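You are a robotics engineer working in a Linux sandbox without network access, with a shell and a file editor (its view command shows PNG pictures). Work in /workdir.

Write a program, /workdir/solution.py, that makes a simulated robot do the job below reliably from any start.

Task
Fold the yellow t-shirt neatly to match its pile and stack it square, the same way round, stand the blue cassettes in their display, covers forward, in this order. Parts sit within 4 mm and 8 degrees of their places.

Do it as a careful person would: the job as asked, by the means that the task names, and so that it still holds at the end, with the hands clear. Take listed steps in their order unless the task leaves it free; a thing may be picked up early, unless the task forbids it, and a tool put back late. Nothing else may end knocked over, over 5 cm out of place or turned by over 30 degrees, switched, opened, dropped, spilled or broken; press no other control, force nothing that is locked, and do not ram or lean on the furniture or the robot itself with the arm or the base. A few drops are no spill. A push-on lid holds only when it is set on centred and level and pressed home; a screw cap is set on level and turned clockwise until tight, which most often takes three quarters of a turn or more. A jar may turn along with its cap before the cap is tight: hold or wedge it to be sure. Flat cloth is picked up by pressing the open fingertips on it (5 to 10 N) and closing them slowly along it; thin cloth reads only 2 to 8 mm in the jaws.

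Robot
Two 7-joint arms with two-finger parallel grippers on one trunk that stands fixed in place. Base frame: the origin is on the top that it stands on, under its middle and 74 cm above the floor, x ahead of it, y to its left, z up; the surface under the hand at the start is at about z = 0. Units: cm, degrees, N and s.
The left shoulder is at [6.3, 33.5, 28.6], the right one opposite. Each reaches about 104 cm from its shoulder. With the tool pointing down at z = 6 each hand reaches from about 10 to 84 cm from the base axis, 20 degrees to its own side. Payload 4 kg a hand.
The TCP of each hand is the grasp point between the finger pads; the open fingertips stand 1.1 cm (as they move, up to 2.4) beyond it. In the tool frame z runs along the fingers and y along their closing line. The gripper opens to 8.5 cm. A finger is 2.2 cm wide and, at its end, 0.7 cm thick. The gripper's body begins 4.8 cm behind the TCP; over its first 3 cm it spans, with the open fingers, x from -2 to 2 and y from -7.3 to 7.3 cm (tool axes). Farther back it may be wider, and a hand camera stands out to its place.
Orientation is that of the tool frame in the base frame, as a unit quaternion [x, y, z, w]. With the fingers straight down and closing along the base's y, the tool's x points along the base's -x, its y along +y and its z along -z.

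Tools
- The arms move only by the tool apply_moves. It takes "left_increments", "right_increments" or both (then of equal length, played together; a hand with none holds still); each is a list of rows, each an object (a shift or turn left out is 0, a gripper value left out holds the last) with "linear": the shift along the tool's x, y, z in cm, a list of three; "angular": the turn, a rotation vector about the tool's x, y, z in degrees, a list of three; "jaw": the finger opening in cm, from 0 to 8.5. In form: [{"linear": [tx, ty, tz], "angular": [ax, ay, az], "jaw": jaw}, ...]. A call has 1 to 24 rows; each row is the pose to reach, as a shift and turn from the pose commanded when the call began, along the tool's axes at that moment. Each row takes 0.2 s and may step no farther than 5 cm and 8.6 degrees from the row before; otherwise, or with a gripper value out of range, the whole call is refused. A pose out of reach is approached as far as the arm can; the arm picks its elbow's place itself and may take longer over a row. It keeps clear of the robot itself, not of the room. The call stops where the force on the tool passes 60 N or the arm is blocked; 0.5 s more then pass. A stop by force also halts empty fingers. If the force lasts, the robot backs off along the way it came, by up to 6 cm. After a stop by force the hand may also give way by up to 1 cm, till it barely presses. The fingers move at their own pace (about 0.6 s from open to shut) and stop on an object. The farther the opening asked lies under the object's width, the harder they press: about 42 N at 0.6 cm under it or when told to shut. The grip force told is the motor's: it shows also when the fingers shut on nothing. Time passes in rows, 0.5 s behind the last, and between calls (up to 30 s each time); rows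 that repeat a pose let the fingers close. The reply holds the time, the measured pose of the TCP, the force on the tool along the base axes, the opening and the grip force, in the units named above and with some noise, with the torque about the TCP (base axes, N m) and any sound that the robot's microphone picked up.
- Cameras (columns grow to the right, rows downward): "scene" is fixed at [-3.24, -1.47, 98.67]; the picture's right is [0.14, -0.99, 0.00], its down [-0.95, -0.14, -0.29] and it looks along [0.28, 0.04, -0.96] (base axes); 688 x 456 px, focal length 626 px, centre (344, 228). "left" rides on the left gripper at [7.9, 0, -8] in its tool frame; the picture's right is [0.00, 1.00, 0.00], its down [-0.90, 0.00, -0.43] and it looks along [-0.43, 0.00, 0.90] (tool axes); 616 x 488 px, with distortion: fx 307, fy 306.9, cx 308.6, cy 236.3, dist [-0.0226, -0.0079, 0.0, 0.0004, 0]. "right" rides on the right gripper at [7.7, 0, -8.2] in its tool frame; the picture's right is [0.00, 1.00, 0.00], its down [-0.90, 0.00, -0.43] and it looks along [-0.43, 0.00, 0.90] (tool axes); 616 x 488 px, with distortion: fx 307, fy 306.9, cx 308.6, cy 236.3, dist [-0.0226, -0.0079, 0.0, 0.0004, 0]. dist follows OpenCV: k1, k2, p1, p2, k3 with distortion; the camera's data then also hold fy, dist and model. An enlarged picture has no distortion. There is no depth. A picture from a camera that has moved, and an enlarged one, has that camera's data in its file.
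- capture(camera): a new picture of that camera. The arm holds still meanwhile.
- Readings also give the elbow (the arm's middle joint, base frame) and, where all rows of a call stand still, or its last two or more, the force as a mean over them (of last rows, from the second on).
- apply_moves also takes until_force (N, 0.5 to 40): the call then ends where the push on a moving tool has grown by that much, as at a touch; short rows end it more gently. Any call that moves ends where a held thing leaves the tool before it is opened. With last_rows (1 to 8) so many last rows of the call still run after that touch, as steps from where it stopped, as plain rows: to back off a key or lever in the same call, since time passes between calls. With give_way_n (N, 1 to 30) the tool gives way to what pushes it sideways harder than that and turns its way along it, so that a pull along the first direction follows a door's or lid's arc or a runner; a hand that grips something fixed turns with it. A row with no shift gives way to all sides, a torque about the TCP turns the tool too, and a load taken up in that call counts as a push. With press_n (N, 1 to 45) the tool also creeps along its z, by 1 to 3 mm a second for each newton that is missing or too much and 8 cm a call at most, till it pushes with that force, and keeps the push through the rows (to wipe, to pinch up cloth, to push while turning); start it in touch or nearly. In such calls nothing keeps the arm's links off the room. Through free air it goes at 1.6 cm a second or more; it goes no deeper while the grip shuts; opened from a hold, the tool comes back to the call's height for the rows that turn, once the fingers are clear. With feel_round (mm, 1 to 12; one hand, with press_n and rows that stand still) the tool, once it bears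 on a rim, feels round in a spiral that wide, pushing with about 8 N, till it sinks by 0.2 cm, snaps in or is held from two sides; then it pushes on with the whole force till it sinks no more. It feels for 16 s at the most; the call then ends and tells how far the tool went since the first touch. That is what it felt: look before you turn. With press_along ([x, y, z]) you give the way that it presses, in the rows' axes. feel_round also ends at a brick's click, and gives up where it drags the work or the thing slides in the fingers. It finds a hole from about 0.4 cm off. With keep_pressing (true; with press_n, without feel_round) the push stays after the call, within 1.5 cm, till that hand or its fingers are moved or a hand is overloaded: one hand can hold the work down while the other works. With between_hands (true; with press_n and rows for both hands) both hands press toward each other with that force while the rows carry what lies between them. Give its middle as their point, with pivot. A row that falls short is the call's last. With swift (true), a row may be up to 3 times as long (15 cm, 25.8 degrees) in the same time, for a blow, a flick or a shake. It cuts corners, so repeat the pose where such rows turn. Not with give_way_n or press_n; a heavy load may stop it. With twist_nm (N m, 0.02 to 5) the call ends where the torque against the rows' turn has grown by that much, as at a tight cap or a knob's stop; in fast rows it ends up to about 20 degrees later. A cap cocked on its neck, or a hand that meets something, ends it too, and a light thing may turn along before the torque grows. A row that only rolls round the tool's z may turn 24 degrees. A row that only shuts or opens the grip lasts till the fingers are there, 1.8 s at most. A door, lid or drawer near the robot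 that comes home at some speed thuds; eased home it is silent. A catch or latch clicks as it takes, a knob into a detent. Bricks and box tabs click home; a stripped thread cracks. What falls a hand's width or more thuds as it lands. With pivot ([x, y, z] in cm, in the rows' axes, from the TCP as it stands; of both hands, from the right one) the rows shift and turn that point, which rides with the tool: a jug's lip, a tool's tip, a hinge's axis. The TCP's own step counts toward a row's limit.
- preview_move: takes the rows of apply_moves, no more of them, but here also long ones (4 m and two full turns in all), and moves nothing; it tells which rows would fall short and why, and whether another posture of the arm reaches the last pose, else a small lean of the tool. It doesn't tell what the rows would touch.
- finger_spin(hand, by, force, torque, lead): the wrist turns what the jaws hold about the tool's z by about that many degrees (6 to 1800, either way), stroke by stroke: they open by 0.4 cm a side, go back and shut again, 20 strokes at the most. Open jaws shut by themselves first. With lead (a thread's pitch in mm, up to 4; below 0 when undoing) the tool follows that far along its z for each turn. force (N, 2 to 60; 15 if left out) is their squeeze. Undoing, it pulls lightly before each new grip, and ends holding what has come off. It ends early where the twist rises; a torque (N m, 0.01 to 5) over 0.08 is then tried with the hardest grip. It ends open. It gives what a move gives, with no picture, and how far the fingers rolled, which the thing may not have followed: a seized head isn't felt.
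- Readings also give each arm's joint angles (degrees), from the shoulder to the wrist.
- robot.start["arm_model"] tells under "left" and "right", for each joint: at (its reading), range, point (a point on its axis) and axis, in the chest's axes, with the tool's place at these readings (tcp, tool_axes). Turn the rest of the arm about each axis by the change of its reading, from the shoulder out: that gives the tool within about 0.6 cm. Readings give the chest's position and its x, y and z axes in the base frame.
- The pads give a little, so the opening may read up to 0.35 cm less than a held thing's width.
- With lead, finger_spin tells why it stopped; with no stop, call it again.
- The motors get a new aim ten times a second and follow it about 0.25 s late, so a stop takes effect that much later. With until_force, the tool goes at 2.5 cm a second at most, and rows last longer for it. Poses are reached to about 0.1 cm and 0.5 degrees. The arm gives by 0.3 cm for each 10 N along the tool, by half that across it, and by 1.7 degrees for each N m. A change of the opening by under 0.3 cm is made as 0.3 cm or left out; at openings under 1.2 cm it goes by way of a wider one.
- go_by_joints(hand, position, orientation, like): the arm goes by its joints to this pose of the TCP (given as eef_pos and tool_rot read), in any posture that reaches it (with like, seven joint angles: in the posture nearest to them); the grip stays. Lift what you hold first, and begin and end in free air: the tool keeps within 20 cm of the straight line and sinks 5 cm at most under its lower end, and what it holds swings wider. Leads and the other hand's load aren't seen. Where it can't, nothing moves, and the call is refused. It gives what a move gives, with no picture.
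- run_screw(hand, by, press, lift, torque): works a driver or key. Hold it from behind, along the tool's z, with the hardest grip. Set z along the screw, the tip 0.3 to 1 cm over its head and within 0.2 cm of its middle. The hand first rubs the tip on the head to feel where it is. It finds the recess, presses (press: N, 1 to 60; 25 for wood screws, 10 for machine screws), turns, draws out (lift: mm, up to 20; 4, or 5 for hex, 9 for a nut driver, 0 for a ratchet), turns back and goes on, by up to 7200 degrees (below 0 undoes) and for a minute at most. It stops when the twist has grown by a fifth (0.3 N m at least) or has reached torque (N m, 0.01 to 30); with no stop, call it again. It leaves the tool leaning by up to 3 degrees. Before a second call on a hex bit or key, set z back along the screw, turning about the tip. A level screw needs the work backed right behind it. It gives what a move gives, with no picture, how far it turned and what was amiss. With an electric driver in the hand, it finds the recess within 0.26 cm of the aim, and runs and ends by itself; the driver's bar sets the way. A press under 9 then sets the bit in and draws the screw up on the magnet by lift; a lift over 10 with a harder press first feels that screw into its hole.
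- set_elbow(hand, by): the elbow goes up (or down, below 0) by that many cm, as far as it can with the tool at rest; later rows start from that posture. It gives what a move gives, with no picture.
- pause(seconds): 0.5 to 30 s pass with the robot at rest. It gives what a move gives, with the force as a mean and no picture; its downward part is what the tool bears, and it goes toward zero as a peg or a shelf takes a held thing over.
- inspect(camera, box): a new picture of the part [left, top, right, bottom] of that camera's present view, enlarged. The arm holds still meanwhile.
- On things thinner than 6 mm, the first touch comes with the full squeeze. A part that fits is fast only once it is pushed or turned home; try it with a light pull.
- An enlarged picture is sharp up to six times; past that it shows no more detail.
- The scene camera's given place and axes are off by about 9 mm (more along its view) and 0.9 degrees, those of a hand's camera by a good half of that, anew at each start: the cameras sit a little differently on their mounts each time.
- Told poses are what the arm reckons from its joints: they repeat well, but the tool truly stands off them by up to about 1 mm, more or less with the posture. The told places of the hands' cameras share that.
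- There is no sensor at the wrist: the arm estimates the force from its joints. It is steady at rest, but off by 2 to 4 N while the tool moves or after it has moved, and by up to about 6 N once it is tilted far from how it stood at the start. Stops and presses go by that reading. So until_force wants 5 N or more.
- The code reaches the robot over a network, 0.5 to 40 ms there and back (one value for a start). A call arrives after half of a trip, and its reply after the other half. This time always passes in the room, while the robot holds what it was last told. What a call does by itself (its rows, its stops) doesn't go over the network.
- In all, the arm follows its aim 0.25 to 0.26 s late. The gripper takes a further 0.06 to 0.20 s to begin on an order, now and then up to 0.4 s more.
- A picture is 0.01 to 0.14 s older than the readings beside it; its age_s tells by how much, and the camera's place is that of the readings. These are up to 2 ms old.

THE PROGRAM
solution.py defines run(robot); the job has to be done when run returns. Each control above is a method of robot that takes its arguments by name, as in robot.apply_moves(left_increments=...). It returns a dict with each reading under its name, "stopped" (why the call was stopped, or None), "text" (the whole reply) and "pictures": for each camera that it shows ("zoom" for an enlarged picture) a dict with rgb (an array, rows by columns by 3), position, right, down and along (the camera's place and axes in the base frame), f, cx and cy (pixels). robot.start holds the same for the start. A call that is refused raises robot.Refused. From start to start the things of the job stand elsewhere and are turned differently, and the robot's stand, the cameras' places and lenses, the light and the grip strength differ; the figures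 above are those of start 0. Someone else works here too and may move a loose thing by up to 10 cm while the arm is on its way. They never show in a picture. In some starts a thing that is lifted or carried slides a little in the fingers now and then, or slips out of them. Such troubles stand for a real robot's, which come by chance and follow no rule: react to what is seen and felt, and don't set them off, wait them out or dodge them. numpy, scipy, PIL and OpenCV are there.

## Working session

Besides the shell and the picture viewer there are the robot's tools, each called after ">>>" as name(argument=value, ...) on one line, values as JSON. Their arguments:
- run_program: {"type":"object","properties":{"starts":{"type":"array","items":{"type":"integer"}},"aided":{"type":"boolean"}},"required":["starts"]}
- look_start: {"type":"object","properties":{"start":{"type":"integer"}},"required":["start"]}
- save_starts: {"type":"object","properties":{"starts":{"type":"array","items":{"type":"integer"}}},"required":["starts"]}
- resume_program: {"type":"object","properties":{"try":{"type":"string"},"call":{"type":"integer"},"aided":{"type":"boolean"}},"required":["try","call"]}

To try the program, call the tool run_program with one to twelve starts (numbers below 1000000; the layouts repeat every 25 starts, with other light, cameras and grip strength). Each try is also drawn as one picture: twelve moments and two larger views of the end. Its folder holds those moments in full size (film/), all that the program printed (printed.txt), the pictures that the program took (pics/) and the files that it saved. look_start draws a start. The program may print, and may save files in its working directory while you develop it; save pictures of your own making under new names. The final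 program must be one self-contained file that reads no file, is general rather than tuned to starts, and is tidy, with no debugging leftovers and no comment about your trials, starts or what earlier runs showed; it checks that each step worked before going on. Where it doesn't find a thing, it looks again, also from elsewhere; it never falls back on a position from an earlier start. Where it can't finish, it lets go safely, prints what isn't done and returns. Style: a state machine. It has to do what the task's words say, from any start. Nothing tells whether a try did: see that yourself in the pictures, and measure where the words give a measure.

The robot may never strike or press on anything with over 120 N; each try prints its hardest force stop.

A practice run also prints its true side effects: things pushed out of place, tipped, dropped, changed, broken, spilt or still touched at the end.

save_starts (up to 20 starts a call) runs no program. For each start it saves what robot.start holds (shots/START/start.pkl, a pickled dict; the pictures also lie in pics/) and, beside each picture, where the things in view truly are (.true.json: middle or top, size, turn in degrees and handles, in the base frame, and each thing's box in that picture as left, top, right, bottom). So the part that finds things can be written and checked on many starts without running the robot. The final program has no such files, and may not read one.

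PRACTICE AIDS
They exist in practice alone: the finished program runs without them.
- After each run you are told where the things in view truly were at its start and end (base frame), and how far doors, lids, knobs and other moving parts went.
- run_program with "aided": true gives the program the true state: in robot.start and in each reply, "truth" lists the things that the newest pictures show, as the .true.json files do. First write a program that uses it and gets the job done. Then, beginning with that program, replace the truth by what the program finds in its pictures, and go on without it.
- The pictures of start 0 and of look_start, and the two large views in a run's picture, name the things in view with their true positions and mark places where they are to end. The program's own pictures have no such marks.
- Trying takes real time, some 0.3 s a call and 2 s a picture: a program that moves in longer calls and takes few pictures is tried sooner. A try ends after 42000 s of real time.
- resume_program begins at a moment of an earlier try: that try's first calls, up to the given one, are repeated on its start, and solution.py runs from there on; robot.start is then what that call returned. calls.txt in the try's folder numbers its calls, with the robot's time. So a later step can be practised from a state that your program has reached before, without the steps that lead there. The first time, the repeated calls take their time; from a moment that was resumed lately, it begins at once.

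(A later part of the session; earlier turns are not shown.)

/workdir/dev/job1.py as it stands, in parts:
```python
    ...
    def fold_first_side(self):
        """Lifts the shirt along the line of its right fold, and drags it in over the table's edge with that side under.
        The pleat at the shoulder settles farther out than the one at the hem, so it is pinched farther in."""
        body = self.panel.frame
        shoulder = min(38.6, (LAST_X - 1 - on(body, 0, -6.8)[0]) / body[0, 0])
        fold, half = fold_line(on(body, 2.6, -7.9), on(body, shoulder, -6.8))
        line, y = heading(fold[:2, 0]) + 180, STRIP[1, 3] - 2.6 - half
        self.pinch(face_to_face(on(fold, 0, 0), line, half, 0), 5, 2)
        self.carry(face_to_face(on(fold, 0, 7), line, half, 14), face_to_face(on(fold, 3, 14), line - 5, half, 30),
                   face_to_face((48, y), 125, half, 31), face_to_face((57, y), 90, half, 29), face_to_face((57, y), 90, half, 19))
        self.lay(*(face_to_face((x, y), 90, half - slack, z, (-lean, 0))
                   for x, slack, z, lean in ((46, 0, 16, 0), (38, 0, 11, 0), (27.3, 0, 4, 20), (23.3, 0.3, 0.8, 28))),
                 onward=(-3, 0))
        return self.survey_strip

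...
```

>>> run_program(starts=[26,7,21,11,13,15,17,23,25,27,28,24], aided=true)

```text
start 26: the program ran to its end; ended at 380 s after 145 calls; force stops 0; side effects: none; picture: runs/021_start26/film.png
truly, at the start (base frame, cm): yellow kids t-shirt middle [28.7, 19.1, 3.2], its own corners (two of the hem, then the upper outer ends) [[36.6, 19.5, 0.1], [29.4, 18.6, 0.1], [23.8, 28.9, 0.1], [34.2, 11.4, 0.1]], the middle of its top edge [20.3, 21.3, 0.5], 20% lying open; stepped cassette stand middle [23.4, -19.7, 4.4], turned 87.0 degrees; blue album cassette middle [40.1, -27.1, 4.4], turned 176.0 degrees; blue album cassette middle [40.3, -22.7, 4.4], turned 178.0 degrees; blue album cassette middle [40.5, -18.3, 4.4], turned 177.0 degrees; blue album cassette middle [40.7, -13.9, 4.4], turned 176.0 degrees; white tape board middle [30.6, -20.1, 0.5], turned 87.0 degrees
truly, at the end (base frame, cm): yellow kids t-shirt middle [35.5, 26.2, 0.5], its own corners (two of the hem, then the upper outer ends) [[42.3, 3.6, 0.9], [15.3, 13.3, 1.1], [20.2, 40.2, 0.2], [54.7, 28.7, -8.8]], the middle of its top edge [37.6, 28.0, 0.2], 62% lying open; stepped cassette stand middle [23.4, -19.7, 4.4], turned 87.0 degrees; blue album cassette middle [40.1, -27.1, 4.4], turned 176.0 degrees; blue album cassette middle [40.3, -22.7, 4.4], turned 178.0 degrees; blue album cassette middle [40.5, -18.3, 4.4], turned 177.0 degrees; blue album cassette middle [40.7, -13.9, 4.4], turned 176.0 degrees; folded yellow t-shirt middle [31.9, 55.9, 4.0], turned 77.0 degrees; folded yellow t-shirt middle [30.9, 56.0, 1.9], turned 74.0 degrees; black shirt board middle [31.3, 55.6, 0.5], turned 75.0 degrees; box leaflet middle [-19.5, 48.0, 23.5], turned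 90.0 degrees
stack_shirt: a hand fell short of its goal
killed in stretch_shirt

start 7: the program ran to its end; ended at 322 s after 158 calls; force stops 0; side effects: none; picture: runs/021_start7/film.png
truly, at the start (base frame, cm): yellow kids t-shirt middle [28.7, 19.1, 3.2], its own corners (two of the hem, then the upper outer ends) [[36.6, 19.5, 0.1], [29.4, 18.6, 0.1], [23.8, 28.9, 0.1], [34.2, 11.4, 0.1]], the middle of its top edge [20.3, 21.3, 0.5], 20% lying open; stepped cassette stand middle [22.2, -20.0, 4.4], turned 98.0 degrees; blue album cassette middle [39.9, -24.2, 4.4], turned -173.0 degrees; blue album cassette middle [39.3, -19.8, 4.4], turned -171.0 degrees; blue album cassette middle [38.7, -15.5, 4.4], turned -172.0 degrees; blue album cassette middle [38.1, -11.1, 4.4], turned -173.0 degrees; white tape board middle [29.3, -19.0, 0.5], turned 98.0 degrees
truly, at the end (base frame, cm): yellow kids t-shirt middle [33.3, 56.1, 6.3], its own corners (two of the hem, then the upper outer ends) [[20.7, 50.3, 6.1], [25.6, 63.7, 6.0], [27.8, 52.5, 6.8], [29.5, 60.3, 7.2]], the middle of its top edge [23.6, 58.7, 5.6], 28% lying open; stepped cassette stand middle [21.7, -19.8, 4.4], turned 98.0 degrees; blue album cassette middle [15.5, -20.8, 9.8], turned 98.0 degrees; blue album cassette middle [19.7, -20.2, 8.2], turned 98.0 degrees; blue album cassette middle [23.7, -19.6, 6.6], turned 98.0 degrees; blue album cassette middle [28.0, -19.0, 5.0], turned 98.0 degrees; pink polishing cloth middle [13.8, -53.6, 1.8], its own corners [[14.8, -64.8, 0.1], [13.1, -55.4, 0.1], [4.8, -47.8, 0.1], [23.6, -52.1, 0.1]], 32% lying open; white tape board middle [29.3, -19.0, 0.5], turned 98.0 degrees
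Done.

start 21: the program ran to its end; ended at 414 s after 151 calls; force stops 0; side effects: kids tee is still touched; picture: runs/021_start21/film.png
truly, at the start (base frame, cm): yellow kids t-shirt middle [29.3, 20.9, 3.2], its own corners (two of the hem, then the upper outer ends) [[21.4, 20.5, 0.1], [28.6, 21.4, 0.1], [34.2, 11.1, 0.1], [23.8, 28.6, 0.1]], the middle of its top edge [37.7, 18.7, 0.5], 20% lying open; stepped cassette stand middle [22.4, -22.2, 4.4], turned 97.0 degrees; blue album cassette middle [40.1, -26.8, 4.4], turned -174.0 degrees; blue album cassette middle [39.6, -22.4, 4.4], turned -172.0 degrees; blue album cassette middle [39.1, -18.0, 4.4], turned -173.0 degrees; blue album cassette middle [38.5, -13.7, 4.4], turned -174.0 degrees; white tape board middle [29.6, -21.4, 0.5], turned 97.0 degrees
truly, at the end (base frame, cm): yellow kids t-shirt middle [30.1, 16.1, 0.4], its own corners (two of the hem, then the upper outer ends) [[5.6, 23.4, 2.1], [11.7, -1.2, 1.0], [45.9, -0.8, 1.1], [38.3, 31.2, 1.7]], the middle of its top edge [49.2, 20.5, 0.2], 86% lying open; stepped cassette stand middle [22.4, -22.2, 4.4], turned 97.0 degrees; blue album cassette middle [40.1, -26.8, 4.4], turned -174.0 degrees; blue album cassette middle [39.6, -22.4, 4.4], turned -172.0 degrees; blue album cassette middle [39.1, -18.0, 4.4], turned -173.0 degrees; blue album cassette middle [38.5, -13.7, 4.4], turned -174.0 degrees; white tape board middle [29.6, -21.4, 0.5], turned 97.0 degrees; folded yellow t-shirt middle [31.8, 52.7, 1.9], turned 71.0 degrees; black shirt board middle [32.1, 52.5, 0.5], turned 72.0 degrees; folded yellow t-shirt middle [32.8, 52.8, 4.0], turned 73.0 degrees
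killed in fold_first_side

start 11: the program ran to its end; ended at 373 s after 161 calls; force stops 0; side effects: kids tee is still touched; picture: runs/021_start11/film.png
truly, at the start (base frame, cm): yellow kids t-shirt middle [29.3, 20.9, 3.2], its own corners (two of the hem, then the upper outer ends) [[21.4, 20.5, 0.1], [28.6, 21.4, 0.1], [34.2, 11.1, 0.1], [23.8, 28.6, 0.1]], the middle of its top edge [37.7, 18.7, 0.5], 20% lying open; stepped cassette stand middle [24.7, -20.7, 4.4], turned 96.0 degrees; blue album cassette middle [42.3, -25.4, 4.4], turned -175.0 degrees; blue album cassette middle [41.9, -21.0, 4.4], turned -173.0 degrees; blue album cassette middle [41.4, -16.7, 4.4], turned -174.0 degrees; blue album cassette middle [40.9, -12.3, 4.4], turned -175.0 degrees; white tape board middle [31.9, -19.9, 0.5], turned 96.0 degrees
truly, at the end (base frame, cm): yellow kids t-shirt middle [23.7, 56.8, 10.4], its own corners (two of the hem, then the upper outer ends) [[18.1, 50.4, 5.7], [15.9, 62.9, 5.8], [22.6, 54.5, 6.0], [20.1, 58.0, 6.9]], the middle of its top edge [15.2, 56.1, 5.2], 18% lying open; stepped cassette stand middle [24.7, -20.7, 4.4], turned 96.0 degrees; blue album cassette middle [42.3, -25.4, 4.4], turned -175.0 degrees; blue album cassette middle [41.9, -21.0, 4.4], turned -173.0 degrees; blue album cassette middle [41.4, -16.7, 4.4], turned -174.0 degrees; blue album cassette middle [40.9, -12.3, 4.4], turned -175.0 degrees; folded yellow t-shirt middle [20.7, 58.0, 4.0], turned 94.0 degrees; folded yellow t-shirt middle [19.5, 57.4, 1.9], turned 91.0 degrees; black shirt board middle [20.3, 57.5, 0.5], turned 93.0 degrees; box leaflet middle [-19.5, 48.0, 23.5], turned 90.0 degrees
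stretch_shirt: forced drop
stack_shirt: a hand fell short of its goal
let_go: a hand fell short of its goal
let_go: a hand fell short of its goal
let_go: a hand fell short of its goal
let_go: a hand fell short of its goal
let_go: a hand fell short of its goal
let_go: a hand fell short of its goal
let_go: a hand fell short of its goal
let_go: a hand fell short of its goal
let_go: a hand fell short of its goal
let_go: a hand fell short of its goal
let_go: a hand fell short of its goal
killed in let_go

start 13: the program ran to its end; ended at 317 s after 163 calls; force stops 0; side effects: none; picture: runs/021_start13/film.png
truly, at the start (base frame, cm): yellow kids t-shirt middle [28.7, 19.1, 3.2], its own corners (two of the hem, then the upper outer ends) [[36.6, 19.5, 0.1], [29.4, 18.6, 0.1], [23.8, 28.9, 0.1], [34.2, 11.4, 0.1]], the middle of its top edge [20.3, 21.3, 0.5], 20% lying open; stepped cassette stand middle [22.4, -19.2, 4.4], turned 95.0 degrees; blue album cassette middle [39.9, -24.4, 4.4], turned -176.0 degrees; blue album cassette middle [39.5, -20.1, 4.4], turned -174.0 degrees; blue album cassette middle [39.2, -15.7, 4.4], turned -175.0 degrees; blue album cassette middle [38.8, -11.3, 4.4], turned -176.0 degrees; white tape board middle [29.6, -18.7, 0.5], turned 95.0 degrees
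truly, at the end (base frame, cm): yellow kids t-shirt middle [30.9, 58.2, 6.3], its own corners (two of the hem, then the upper outer ends) [[20.3, 51.5, 6.1], [20.3, 62.9, 6.5], [25.2, 52.9, 6.4], [27.2, 61.1, 7.4]], the middle of its top edge [21.0, 58.9, 5.9], 27% lying open; stepped cassette stand middle [22.2, -19.0, 4.4], turned 95.0 degrees; blue album cassette middle [16.0, -19.6, 9.8], turned 95.0 degrees; blue album cassette middle [20.2, -19.2, 8.2], turned 94.0 degrees; blue album cassette middle [24.3, -18.9, 6.6], turned 94.0 degrees; blue album cassette middle [28.5, -18.6, 5.0], turned 95.0 degrees; pink polishing cloth middle [13.8, -53.6, 1.8], its own corners [[14.8, -64.8, 0.1], [13.1, -55.4, 0.1], [4.8, -47.8, 0.1], [23.6, -52.1, 0.1]], 32% lying open; white tape board middle [29.6, -18.7, 0.5], turned 95.0 degrees
Done.

start 15: the program ran to its end; ended at 336 s after 163 calls; force stops 0; side effects: none; picture: runs/021_start15/film.png
truly, at the start (base frame, cm): yellow kids t-shirt middle [28.7, 19.1, 3.2], its own corners (two of the hem, then the upper outer ends) [[36.6, 19.5, 0.1], [29.4, 18.6, 0.1], [23.8, 28.9, 0.1], [34.2, 11.4, 0.1]], the middle of its top edge [20.3, 21.3, 0.5], 20% lying open; stepped cassette stand middle [24.4, -21.9, 4.4], turned 98.0 degrees; blue album cassette middle [42.1, -26.2, 4.4], turned -173.0 degrees; blue album cassette middle [41.5, -21.9, 4.4], turned -171.0 degrees; blue album cassette middle [40.9, -17.5, 4.4], turned -172.0 degrees; blue album cassette middle [40.3, -13.2, 4.4], turned -173.0 degrees; white tape board middle [31.5, -21.0, 0.5], turned 98.0 degrees
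truly, at the end (base frame, cm): yellow kids t-shirt middle [34.9, 56.4, 6.4], its own corners (two of the hem, then the upper outer ends) [[24.9, 47.1, 6.3], [23.6, 60.5, 5.6], [30.7, 53.3, 5.6], [30.4, 59.5, 7.0]], the middle of its top edge [24.8, 57.0, 5.6], 27% lying open; stepped cassette stand middle [24.1, -22.1, 4.4], turned 97.0 degrees; blue album cassette middle [17.9, -22.9, 9.8], turned 96.0 degrees; blue album cassette middle [22.2, -22.4, 8.2], turned 97.0 degrees; blue album cassette middle [26.1, -22.0, 6.6], turned 96.0 degrees; blue album cassette middle [30.4, -21.4, 5.0], turned 97.0 degrees; pink polishing cloth middle [13.8, -53.6, 1.8], its own corners [[14.8, -64.8, 0.1], [13.1, -55.4, 0.1], [4.9, -47.8, 0.1], [23.6, -52.1, 0.1]], 32% lying open; white tape board middle [31.5, -21.0, 0.5], turned 98.0 degrees
Done.

start 17: the program ran to its end; ended at 395 s after 144 calls; force stops 0; side effects: none; picture: runs/021_start17/film.png
truly, at the start (base frame, cm): yellow kids t-shirt middle [28.7, 19.1, 3.2], its own corners (two of the hem, then the upper outer ends) [[36.6, 19.5, 0.1], [29.4, 18.6, 0.1], [23.8, 28.9, 0.1], [34.2, 11.4, 0.1]], the middle of its top edge [20.3, 21.3, 0.5], 20% lying open; stepped cassette stand middle [22.4, -20.7, 4.4], turned 91.0 degrees; blue album cassette middle [39.4, -27.1, 4.4], turned 180.0 degrees; blue album cassette middle [39.4, -22.7, 4.4], turned -178.0 degrees; blue album cassette middle [39.3, -18.3, 4.4], turned -179.0 degrees; blue album cassette middle [39.3, -13.9, 4.4], turned 180.0 degrees; white tape board middle [29.6, -20.6, 0.5], turned 91.0 degrees
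truly, at the end (base frame, cm): yellow kids t-shirt middle [28.7, 52.6, 6.3], its own corners (two of the hem, then the upper outer ends) [[18.6, 46.0, 6.0], [16.9, 56.6, 5.7], [23.7, 47.5, 6.0], [23.9, 55.4, 6.8]], the middle of its top edge [18.2, 52.4, 5.7], 27% lying open; stepped cassette stand middle [22.4, -20.7, 4.4], turned 91.0 degrees; blue album cassette middle [39.4, -27.1, 4.4], turned 180.0 degrees; blue album cassette middle [39.4, -22.7, 4.4], turned -178.0 degrees; blue album cassette middle [39.3, -18.3, 4.4], turned -179.0 degrees; blue album cassette middle [39.3, -13.9, 4.4], turned 180.0 degrees; folded yellow t-shirt middle [28.0, 52.8, 4.0], turned 94.0 degrees; folded yellow t-shirt middle [26.8, 52.1, 1.9], turned 92.0 degrees; black shirt board middle [27.5, 52.3, 0.5], turned 93.0 degrees
killed in stack_shirt

start 23: the program ran to its end; ended at 405 s after 148 calls; force stops 0; side effects: kids tee is still touched; picture: runs/021_start23/film.png
truly, at the start (base frame, cm): yellow kids t-shirt middle [28.7, 19.1, 3.2], its own corners (two of the hem, then the upper outer ends) [[36.6, 19.5, 0.1], [29.4, 18.6, 0.1], [23.8, 28.9, 0.1], [34.2, 11.4, 0.1]], the middle of its top edge [20.3, 21.3, 0.5], 20% lying open; stepped cassette stand middle [20.9, -19.9, 4.4], turned 88.0 degrees; blue album cassette middle [37.6, -27.1, 4.4], turned 177.0 degrees; blue album cassette middle [37.8, -22.7, 4.4], turned 179.0 degrees; blue album cassette middle [37.9, -18.3, 4.4], turned 178.0 degrees; blue album cassette middle [38.1, -13.9, 4.4], turned 177.0 degrees; white tape board middle [28.1, -20.2, 0.5], turned 88.0 degrees
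truly, at the end (base frame, cm): yellow kids t-shirt middle [32.3, 13.4, 0.6], its own corners (two of the hem, then the upper outer ends) [[43.4, 36.2, 0.7], [26.6, 36.5, 0.2], [36.5, 2.7, 0.6], [50.0, 1.8, 0.5]], the middle of its top edge [28.6, -6.1, 0.2], 68% lying open; stepped cassette stand middle [20.9, -19.9, 4.4], turned 88.0 degrees; blue album cassette middle [37.6, -27.1, 4.4], turned 177.0 degrees; blue album cassette middle [37.8, -22.7, 4.4], turned 179.0 degrees; blue album cassette middle [37.9, -18.3, 4.4], turned 178.0 degrees; blue album cassette middle [38.1, -13.9, 4.4], turned 177.0 degrees; white tape board middle [28.1, -20.2, 0.5], turned 88.0 degrees; folded yellow t-shirt middle [32.6, 54.6, 1.9], turned 81.0 degrees; black shirt board middle [33.0, 53.9, 0.5], turned 83.0 degrees; folded yellow t-shirt middle [33.6, 54.3, 4.0], turned 84.0 degrees
stretch_shirt: a hand does not hold the cloth
killed in fold_second_side

start 25: the program ran to its end; ended at 447 s after 199 calls; force stops 0; side effects: none; picture: runs/021_start25/film.png
truly, at the start (base frame, cm): yellow kids t-shirt middle [29.3, 20.9, 3.2], its own corners (two of the hem, then the upper outer ends) [[21.4, 20.5, 0.1], [28.6, 21.4, 0.1], [34.2, 11.1, 0.1], [23.8, 28.6, 0.1]], the middle of its top edge [37.7, 18.7, 0.5], 20% lying open; stepped cassette stand middle [24.7, -18.5, 4.4], turned 89.0 degrees; blue album cassette middle [41.7, -25.3, 4.4], turned 178.0 degrees; blue album cassette middle [41.7, -20.9, 4.4], turned -180.0 degrees; blue album cassette middle [41.8, -16.5, 4.4], turned 179.0 degrees; blue album cassette middle [41.8, -12.1, 4.4], turned 178.0 degrees; white tape board middle [31.9, -18.6, 0.5], turned 89.0 degrees
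truly, at the end (base frame, cm): yellow kids t-shirt middle [29.8, 54.6, 6.3], its own corners (two of the hem, then the upper outer ends) [[18.7, 48.3, 6.3], [19.1, 61.0, 5.4], [25.1, 51.7, 6.5], [24.1, 57.5, 7.0]], the middle of its top edge [19.6, 56.1, 5.8], 28% lying open; stepped cassette stand middle [24.5, -18.3, 4.4], turned 90.0 degrees; blue album cassette middle [18.2, -18.4, 9.8], turned 90.0 degrees; blue album cassette middle [22.4, -18.4, 8.2], turned 89.0 degrees; blue album cassette middle [26.5, -18.5, 6.6], turned 90.0 degrees; blue album cassette middle [30.8, -18.5, 5.0], turned 89.0 degrees; pink polishing cloth middle [13.8, -53.6, 1.8], its own corners [[14.8, -64.8, 0.1], [13.1, -55.4, 0.1], [4.8, -47.8, 0.1], [23.6, -52.1, 0.1]], 32% lying open; white tape board middle [31.9, -18.6, 0.5], turned 89.0 degrees
Done.

start 27: the program ran to its end; ended at 406 s after 195 calls; force stops 0; side effects: none; picture: runs/021_start27/film.png
truly, at the start (base frame, cm): yellow kids t-shirt middle [28.7, 19.1, 3.2], its own corners (two of the hem, then the upper outer ends) [[36.6, 19.5, 0.1], [29.4, 18.6, 0.1], [23.8, 28.9, 0.1], [34.2, 11.4, 0.1]], the middle of its top edge [20.3, 21.3, 0.5], 20% lying open; stepped cassette stand middle [22.1, -19.0, 4.4], turned 88.0 degrees; blue album cassette middle [38.9, -26.1, 4.4], turned 177.0 degrees; blue album cassette middle [39.0, -21.7, 4.4], turned 179.0 degrees; blue album cassette middle [39.1, -17.3, 4.4], turned 178.0 degrees; blue album cassette middle [39.3, -12.9, 4.4], turned 177.0 degrees
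truly, at the end (base frame, cm): yellow kids t-shirt middle [28.8, 56.1, 6.5], its own corners (two of the hem, then the upper outer ends) [[18.0, 48.5, 5.7], [19.3, 63.2, 5.8], [23.1, 55.3, 6.0], [25.7, 59.6, 8.0]], the middle of its top edge [18.3, 56.5, 5.3], 26% lying open; stepped cassette stand middle [22.0, -18.8, 4.4], turned 89.0 degrees; blue album cassette middle [15.7, -18.8, 9.8], turned 89.0 degrees; blue album cassette middle [19.9, -18.9, 8.2], turned 89.0 degrees; blue album cassette middle [24.0, -19.0, 6.6], turned 89.0 degrees; blue album cassette middle [28.3, -19.1, 5.0], turned 89.0 degrees; pink polishing cloth middle [13.8, -53.6, 1.8], its own corners [[14.8, -64.8, 0.1], [13.1, -55.4, 0.1], [4.8, -47.8, 0.1], [23.6, -52.1, 0.1]], 32% lying open; white tape board middle [29.3, -19.2, 0.5], turned 88.0 degrees
Done.

start 28: the program ran to its end; ended at 434 s after 193 calls; force stops 0; side effects: none; picture: runs/021_start28/film.png
truly, at the start (base frame, cm): yellow kids t-shirt middle [28.7, 19.1, 3.2], its own corners (two of the hem, then the upper outer ends) [[36.6, 19.5, 0.1], [29.4, 18.6, 0.1], [23.8, 28.9, 0.1], [34.2, 11.4, 0.1]], the middle of its top edge [20.3, 21.3, 0.5], 20% lying open; stepped cassette stand middle [22.2, -21.4, 4.4], turned 95.0 degrees; blue album cassette middle [39.6, -26.6, 4.4], turned -176.0 degrees; blue album cassette middle [39.3, -22.2, 4.4], turned -174.0 degrees; blue album cassette middle [38.9, -17.9, 4.4], turned -175.0 degrees; blue album cassette middle [38.5, -13.5, 4.4], turned -176.0 degrees; white tape board middle [29.3, -20.9, 0.5], turned 95.0 degrees; pink polishing cloth middle [13.8, -53.6, 1.8], its own corners [[14.8, -64.8, 0.1], [13.1, -55.4, 0.1],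 [4.8, -47.8, 0.1], [23.6, -52.1, 0.1]], 32% lying open
truly, at the end (base frame, cm): yellow kids t-shirt middle [31.7, 52.5, 6.3], its own corners (two of the hem, then the upper outer ends) [[23.2, 45.7, 5.6], [20.1, 58.6, 6.3], [25.0, 48.2, 6.6], [26.7, 55.3, 6.4]], the middle of its top edge [21.4, 51.1, 5.2], 28% lying open; stepped cassette stand middle [21.9, -21.3, 4.4], turned 94.0 degrees; blue album cassette middle [15.7, -21.9, 9.8], turned 94.0 degrees; blue album cassette middle [19.9, -21.6, 8.2], turned 94.0 degrees; blue album cassette middle [24.0, -21.3, 6.6], turned 95.0 degrees; blue album cassette middle [28.2, -20.9, 5.0], turned 94.0 degrees; pink polishing cloth middle [13.8, -53.6, 1.8], its own corners [[14.8, -64.8, 0.1], [13.1, -55.4, 0.1], [4.8, -47.8, 0.1], [23.6, -52.1, 0.1]], 32% lying open; white tape board middle [29.3, -20.9, 0.5], turned 95.0 degrees
Done.

start 24: the program ran to its end; ended at 431 s after 180 calls; force stops 0; side effects: tape is still touched; picture: runs/021_start24/film.png
truly, at the start (base frame, cm): yellow kids t-shirt middle [28.7, 19.1, 3.2], its own corners (two of the hem, then the upper outer ends) [[36.6, 19.5, 0.1], [29.4, 18.6, 0.1], [23.8, 28.9, 0.1], [34.2, 11.4, 0.1]], the middle of its top edge [20.3, 21.3, 0.5], 20% lying open; stepped cassette stand middle [20.0, -20.3, 4.4], turned 90.0 degrees; blue album cassette middle [37.0, -27.0, 4.4], turned 179.0 degrees; blue album cassette middle [37.0, -22.6, 4.4], turned -179.0 degrees; blue album cassette middle [37.0, -18.2, 4.4], turned 180.0 degrees; blue album cassette middle [37.1, -13.8, 4.4], turned 179.0 degrees; white tape board middle [27.2, -20.3, 0.5], turned 90.0 degrees; pink polishing cloth middle [13.8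, -53.6, 1.8], its own corners [[14.8, -64.8, 0.1], [13.1, -55.4, 0.1], [4.8, -47.8, 0.1], [23.6, -52.1, 0.1]], 32% lying open
truly, at the end (base frame, cm): yellow kids t-shirt middle [32.1, 55.4, 6.4], its own corners (two of the hem, then the upper outer ends) [[24.0, 46.6, 6.6], [18.3, 56.3, 5.5], [27.7, 53.5, 5.9], [27.3, 55.1, 7.1]], the middle of its top edge [22.2, 52.1, 6.2], 28% lying open; stepped cassette stand middle [20.0, -20.3, 4.4], turned 90.0 degrees; blue album cassette middle [37.0, -27.0, 4.4], turned 179.0 degrees; blue album cassette middle [37.0, -22.6, 4.4], turned -179.0 degrees; blue album cassette middle [37.0, -18.0, 4.4], turned 180.0 degrees; blue album cassette middle [26.3, -20.4, 5.0], turned 90.0 degrees; white tape board middle [27.2, -20.3, 0.5], turned 90.0 degrees; pink polishing cloth middle [13.8, -53.6, 1.8], its own corners [[14.8, -64.8, 0.1], [13.1, -55.4, 0.1], [4.8, -47.8, 0.1], [23.6, -52.1, 0.1]], 32% lying open
stretch_shirt: forced drop
open_shirt: a hand fell short of its goal
open_shirt: a hand fell short of its goal
killed in take_cassette
```

```bash
cd /workdir; cd runs; for s in 26 7 21 11 13 15 17 23 25 27 28 24; do echo "== $s: $(awk '/^STATE/{printf "%s ", $2} /^TROUBLE/{printf "!! "}' 021_start$s/log.txt | sed 's/survey_shirt/./g; s/survey_strip/./g; s/_shirt//g; s/survey_cassettes take_cassette insert_cassette/C/g; s/fold_first_side/F1/g; s/fold_second_side/F2/g; s/prepare survey_pile//' | cut -c1-260)"; done
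```

```text
== 26:  . open stretch . spread . F1 . F2 . stack !! let_go . open stretch . open stretch . open stretch . open stretch 
== 7:  . open stretch . spread . F1 . F2 . stack survey_stack C C C C survey_cassettes 
== 21:  . open stretch . spread . F1 . open stretch . open stretch . spread . open stretch . open stretch . spread . F1 
== 11:  . open stretch !! let_go . open stretch . open stretch . turn . spread . F1 . F2 . stack !! let_go !! let_go !! let_go !! let_go !! let_go !! let_go !! let_go !! let_go !! let_go !! let_go !! let_go !! let_go 
== 13:  . open stretch . spread . F1 . F2 . stack survey_stack C C C C survey_cassettes 
== 15:  . open stretch . spread . F1 . F2 . stack survey_stack C C C C survey_cassettes 
== 17:  . open stretch . spread . F1 . open stretch . open stretch . spread . F1 . F2 . stack 
== 23:  . open stretch . spread . F1 . open stretch !! let_go . open stretch . open stretch . spread . F1 . F2 
== 25:  . open stretch . spread . open stretch . open stretch . spread . F1 . F2 . stack survey_stack C C C C survey_cassettes 
== 27:  . open stretch . open stretch . open stretch . spread . F1 . F2 . stack survey_stack C C C C survey_cassettes 
== 28:  . open stretch . spread . turn . spread . F1 . F2 . stack survey_stack C C C C survey_cassettes 
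== 24:  . open stretch !! let_go . open !! let_go . open !! let_go . open stretch . open stretch . spread . F1 . F2 . stack survey_stack C survey_cassettes take_cassette 
```

```bash
cd /workdir/dev; python3 t23.py 021 26 7 11 13 15 17 25 27 28 24
```

```text
7 corners [[10.9, 8.3], [-9.7, 9.0], [-10.3, -9.0], [10.6, -8.0]] z [6.1, 6.0, 6.8, 7.2] neck [-9.4  0.6] top 8.6
13 corners [[12.2, -7.2], [11.3, 8.0], [-8.8, 8.1], [-8.3, -10.4]] z [6.1, 6.5, 6.4, 7.4] neck [-8.6 -0.3] top 8.7
15 corners [[11.0, -7.4], [10.8, 8.0], [-9.4, 8.8], [-9.3, -10.1]] z [6.3, 5.6, 5.6, 7.0] neck [-9.3  1. ] top 8.5
25 corners [[10.0, 8.4], [-10.1, 9.4], [-9.2, -11.1], [10.7, -7.3]] z [6.3, 5.4, 6.5, 7.0] neck [-10.1   0.2] top 8.7
27 corners [[10.7, -7.4], [10.0, 7.5], [-9.5, 8.5], [-9.7, -9.7]] z [5.7, 5.8, 6.0, 8.0] neck [-9.9 -0. ] top 8.8
28 corners [[11.2, -8.5], [10.3, 7.5], [-10.1, 9.0], [-8.8, -10.4]] z [5.6, 6.3, 6.6, 6.4] neck [-9.8 -0.5] top 8.9
24 corners [[11.1, -8.1], [10.6, 8.8], [-10.5, 9.5], [-9.4, -8.6]] z [6.6, 5.5, 5.9, 7.1] neck [-9.6  0.4] top 8.5
```

View /workdir/dev/v.png

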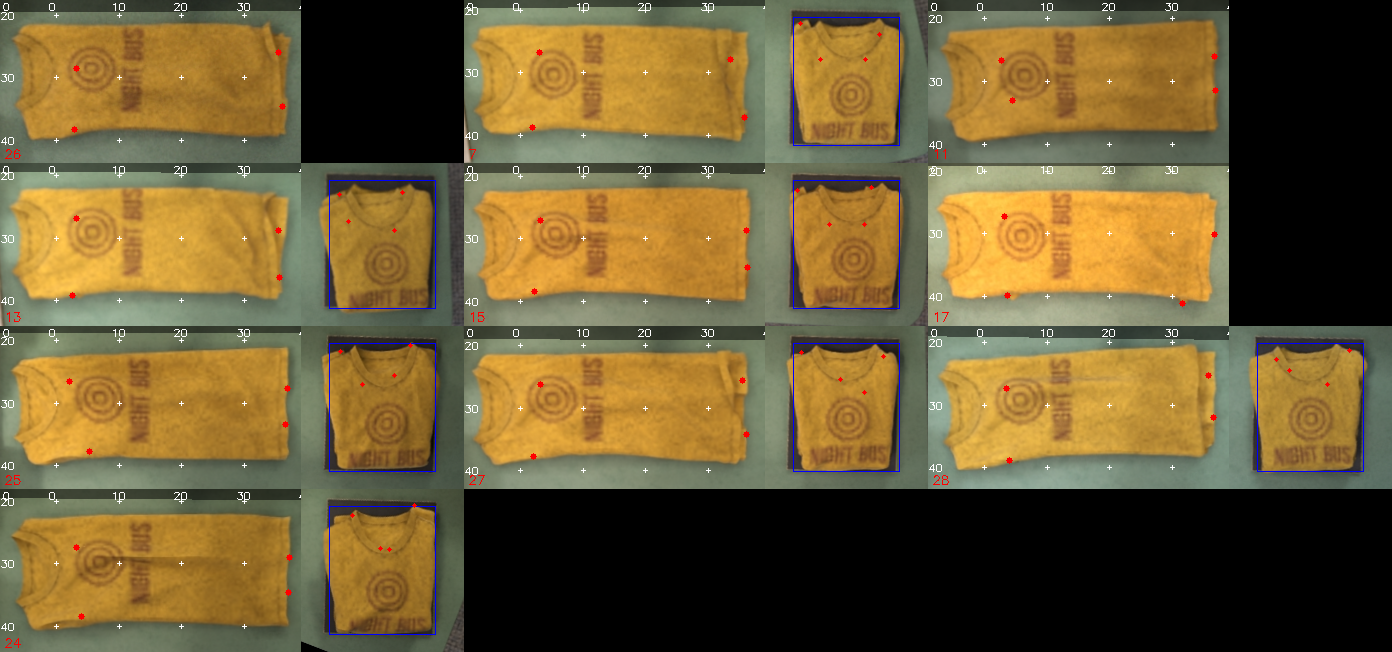

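```bash
cd /workdir; ls dev; wc -l dev/*.py solution.py | tail -60
```

```text
build.sh
cam.py
cam_old.py
cloth.py
cloth_017.py
cloth_020.py
core.py
dbg.py
e1.py
e2.py
e3.py
e4.py
e5.py
e6.py
e7.py
hems.pkl
job0.py
job0_017.py
job0_020.py
job1.py
job1_017.py
job1_020.py
job2.py
kin.py
last.sh
lib0.py
lib1.py
lib2.py
load.txt
m0.png
m12.png
m24.png
mkvar.py
mm.py
mock.py
montage.py
mounts.pkl
mounts2.pkl
mounts3.pkl
old017.py
piles.pkl
prim.py
see0.py
sheet.py
surveys.pkl
t1.py
t10.py
t11.py
t12.py
t13.py
t14.py
t15.py
t16.py
t17.py
t2.py
t20.py
t21.py
t22.py
t23.py
t24.py
t25.py
t26.py
t27.py
t28.py
t29.py
t3.py
t30.py
t31.py
t5.py
t6.py
t7.py
t8.py
t9.py
tape.py
v.png
v0.png
v1.png
var.py
vo.py
vs.py
    13 dev/e1.py
    11 dev/e2.py
    30 dev/e3.py
   106 dev/e4.py
    31 dev/e5.py
    42 dev/e6.py
    18 dev/e7.py
   124 dev/job0.py
   116 dev/job0_017.py
   120 dev/job0_020.py
   312 dev/job1.py
   243 dev/job1_017.py
   267 dev/job1_020.py
   158 dev/job2.py
    46 dev/kin.py
    85 dev/lib0.py
    93 dev/lib1.py
    34 dev/lib2.py
    10 dev/mkvar.py
    14 dev/mm.py
    63 dev/mock.py
    20 dev/montage.py
  1208 dev/old017.py
    42 dev/prim.py
    45 dev/see0.py
    11 dev/sheet.py
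    11 dev/t1.py
    18 dev/t10.py
    13 dev/t11.py
    12 dev/t12.py
    11 dev/t13.py
    20 dev/t14.py
     8 dev/t15.py
    19 dev/t16.py
     7 dev/t17.py
    18 dev/t2.py
    10 dev/t20.py
    13 dev/t21.py
    39 dev/t22.py
    24 dev/t23.py
    12 dev/t24.py
     9 dev/t25.py
     9 dev/t26.py
    21 dev/t27.py
    35 dev/t28.py
    11 dev/t29.py
    18 dev/t3.py
     5 dev/t30.py
     9 dev/t31.py
    10 dev/t5.py
    21 dev/t6.py
    16 dev/t7.py
    40 dev/t8.py
    11 dev/t9.py
   143 dev/tape.py
    21 dev/var.py
    29 dev/vo.py
    18 dev/vs.py
  1344 solution.py
  6289 total
```

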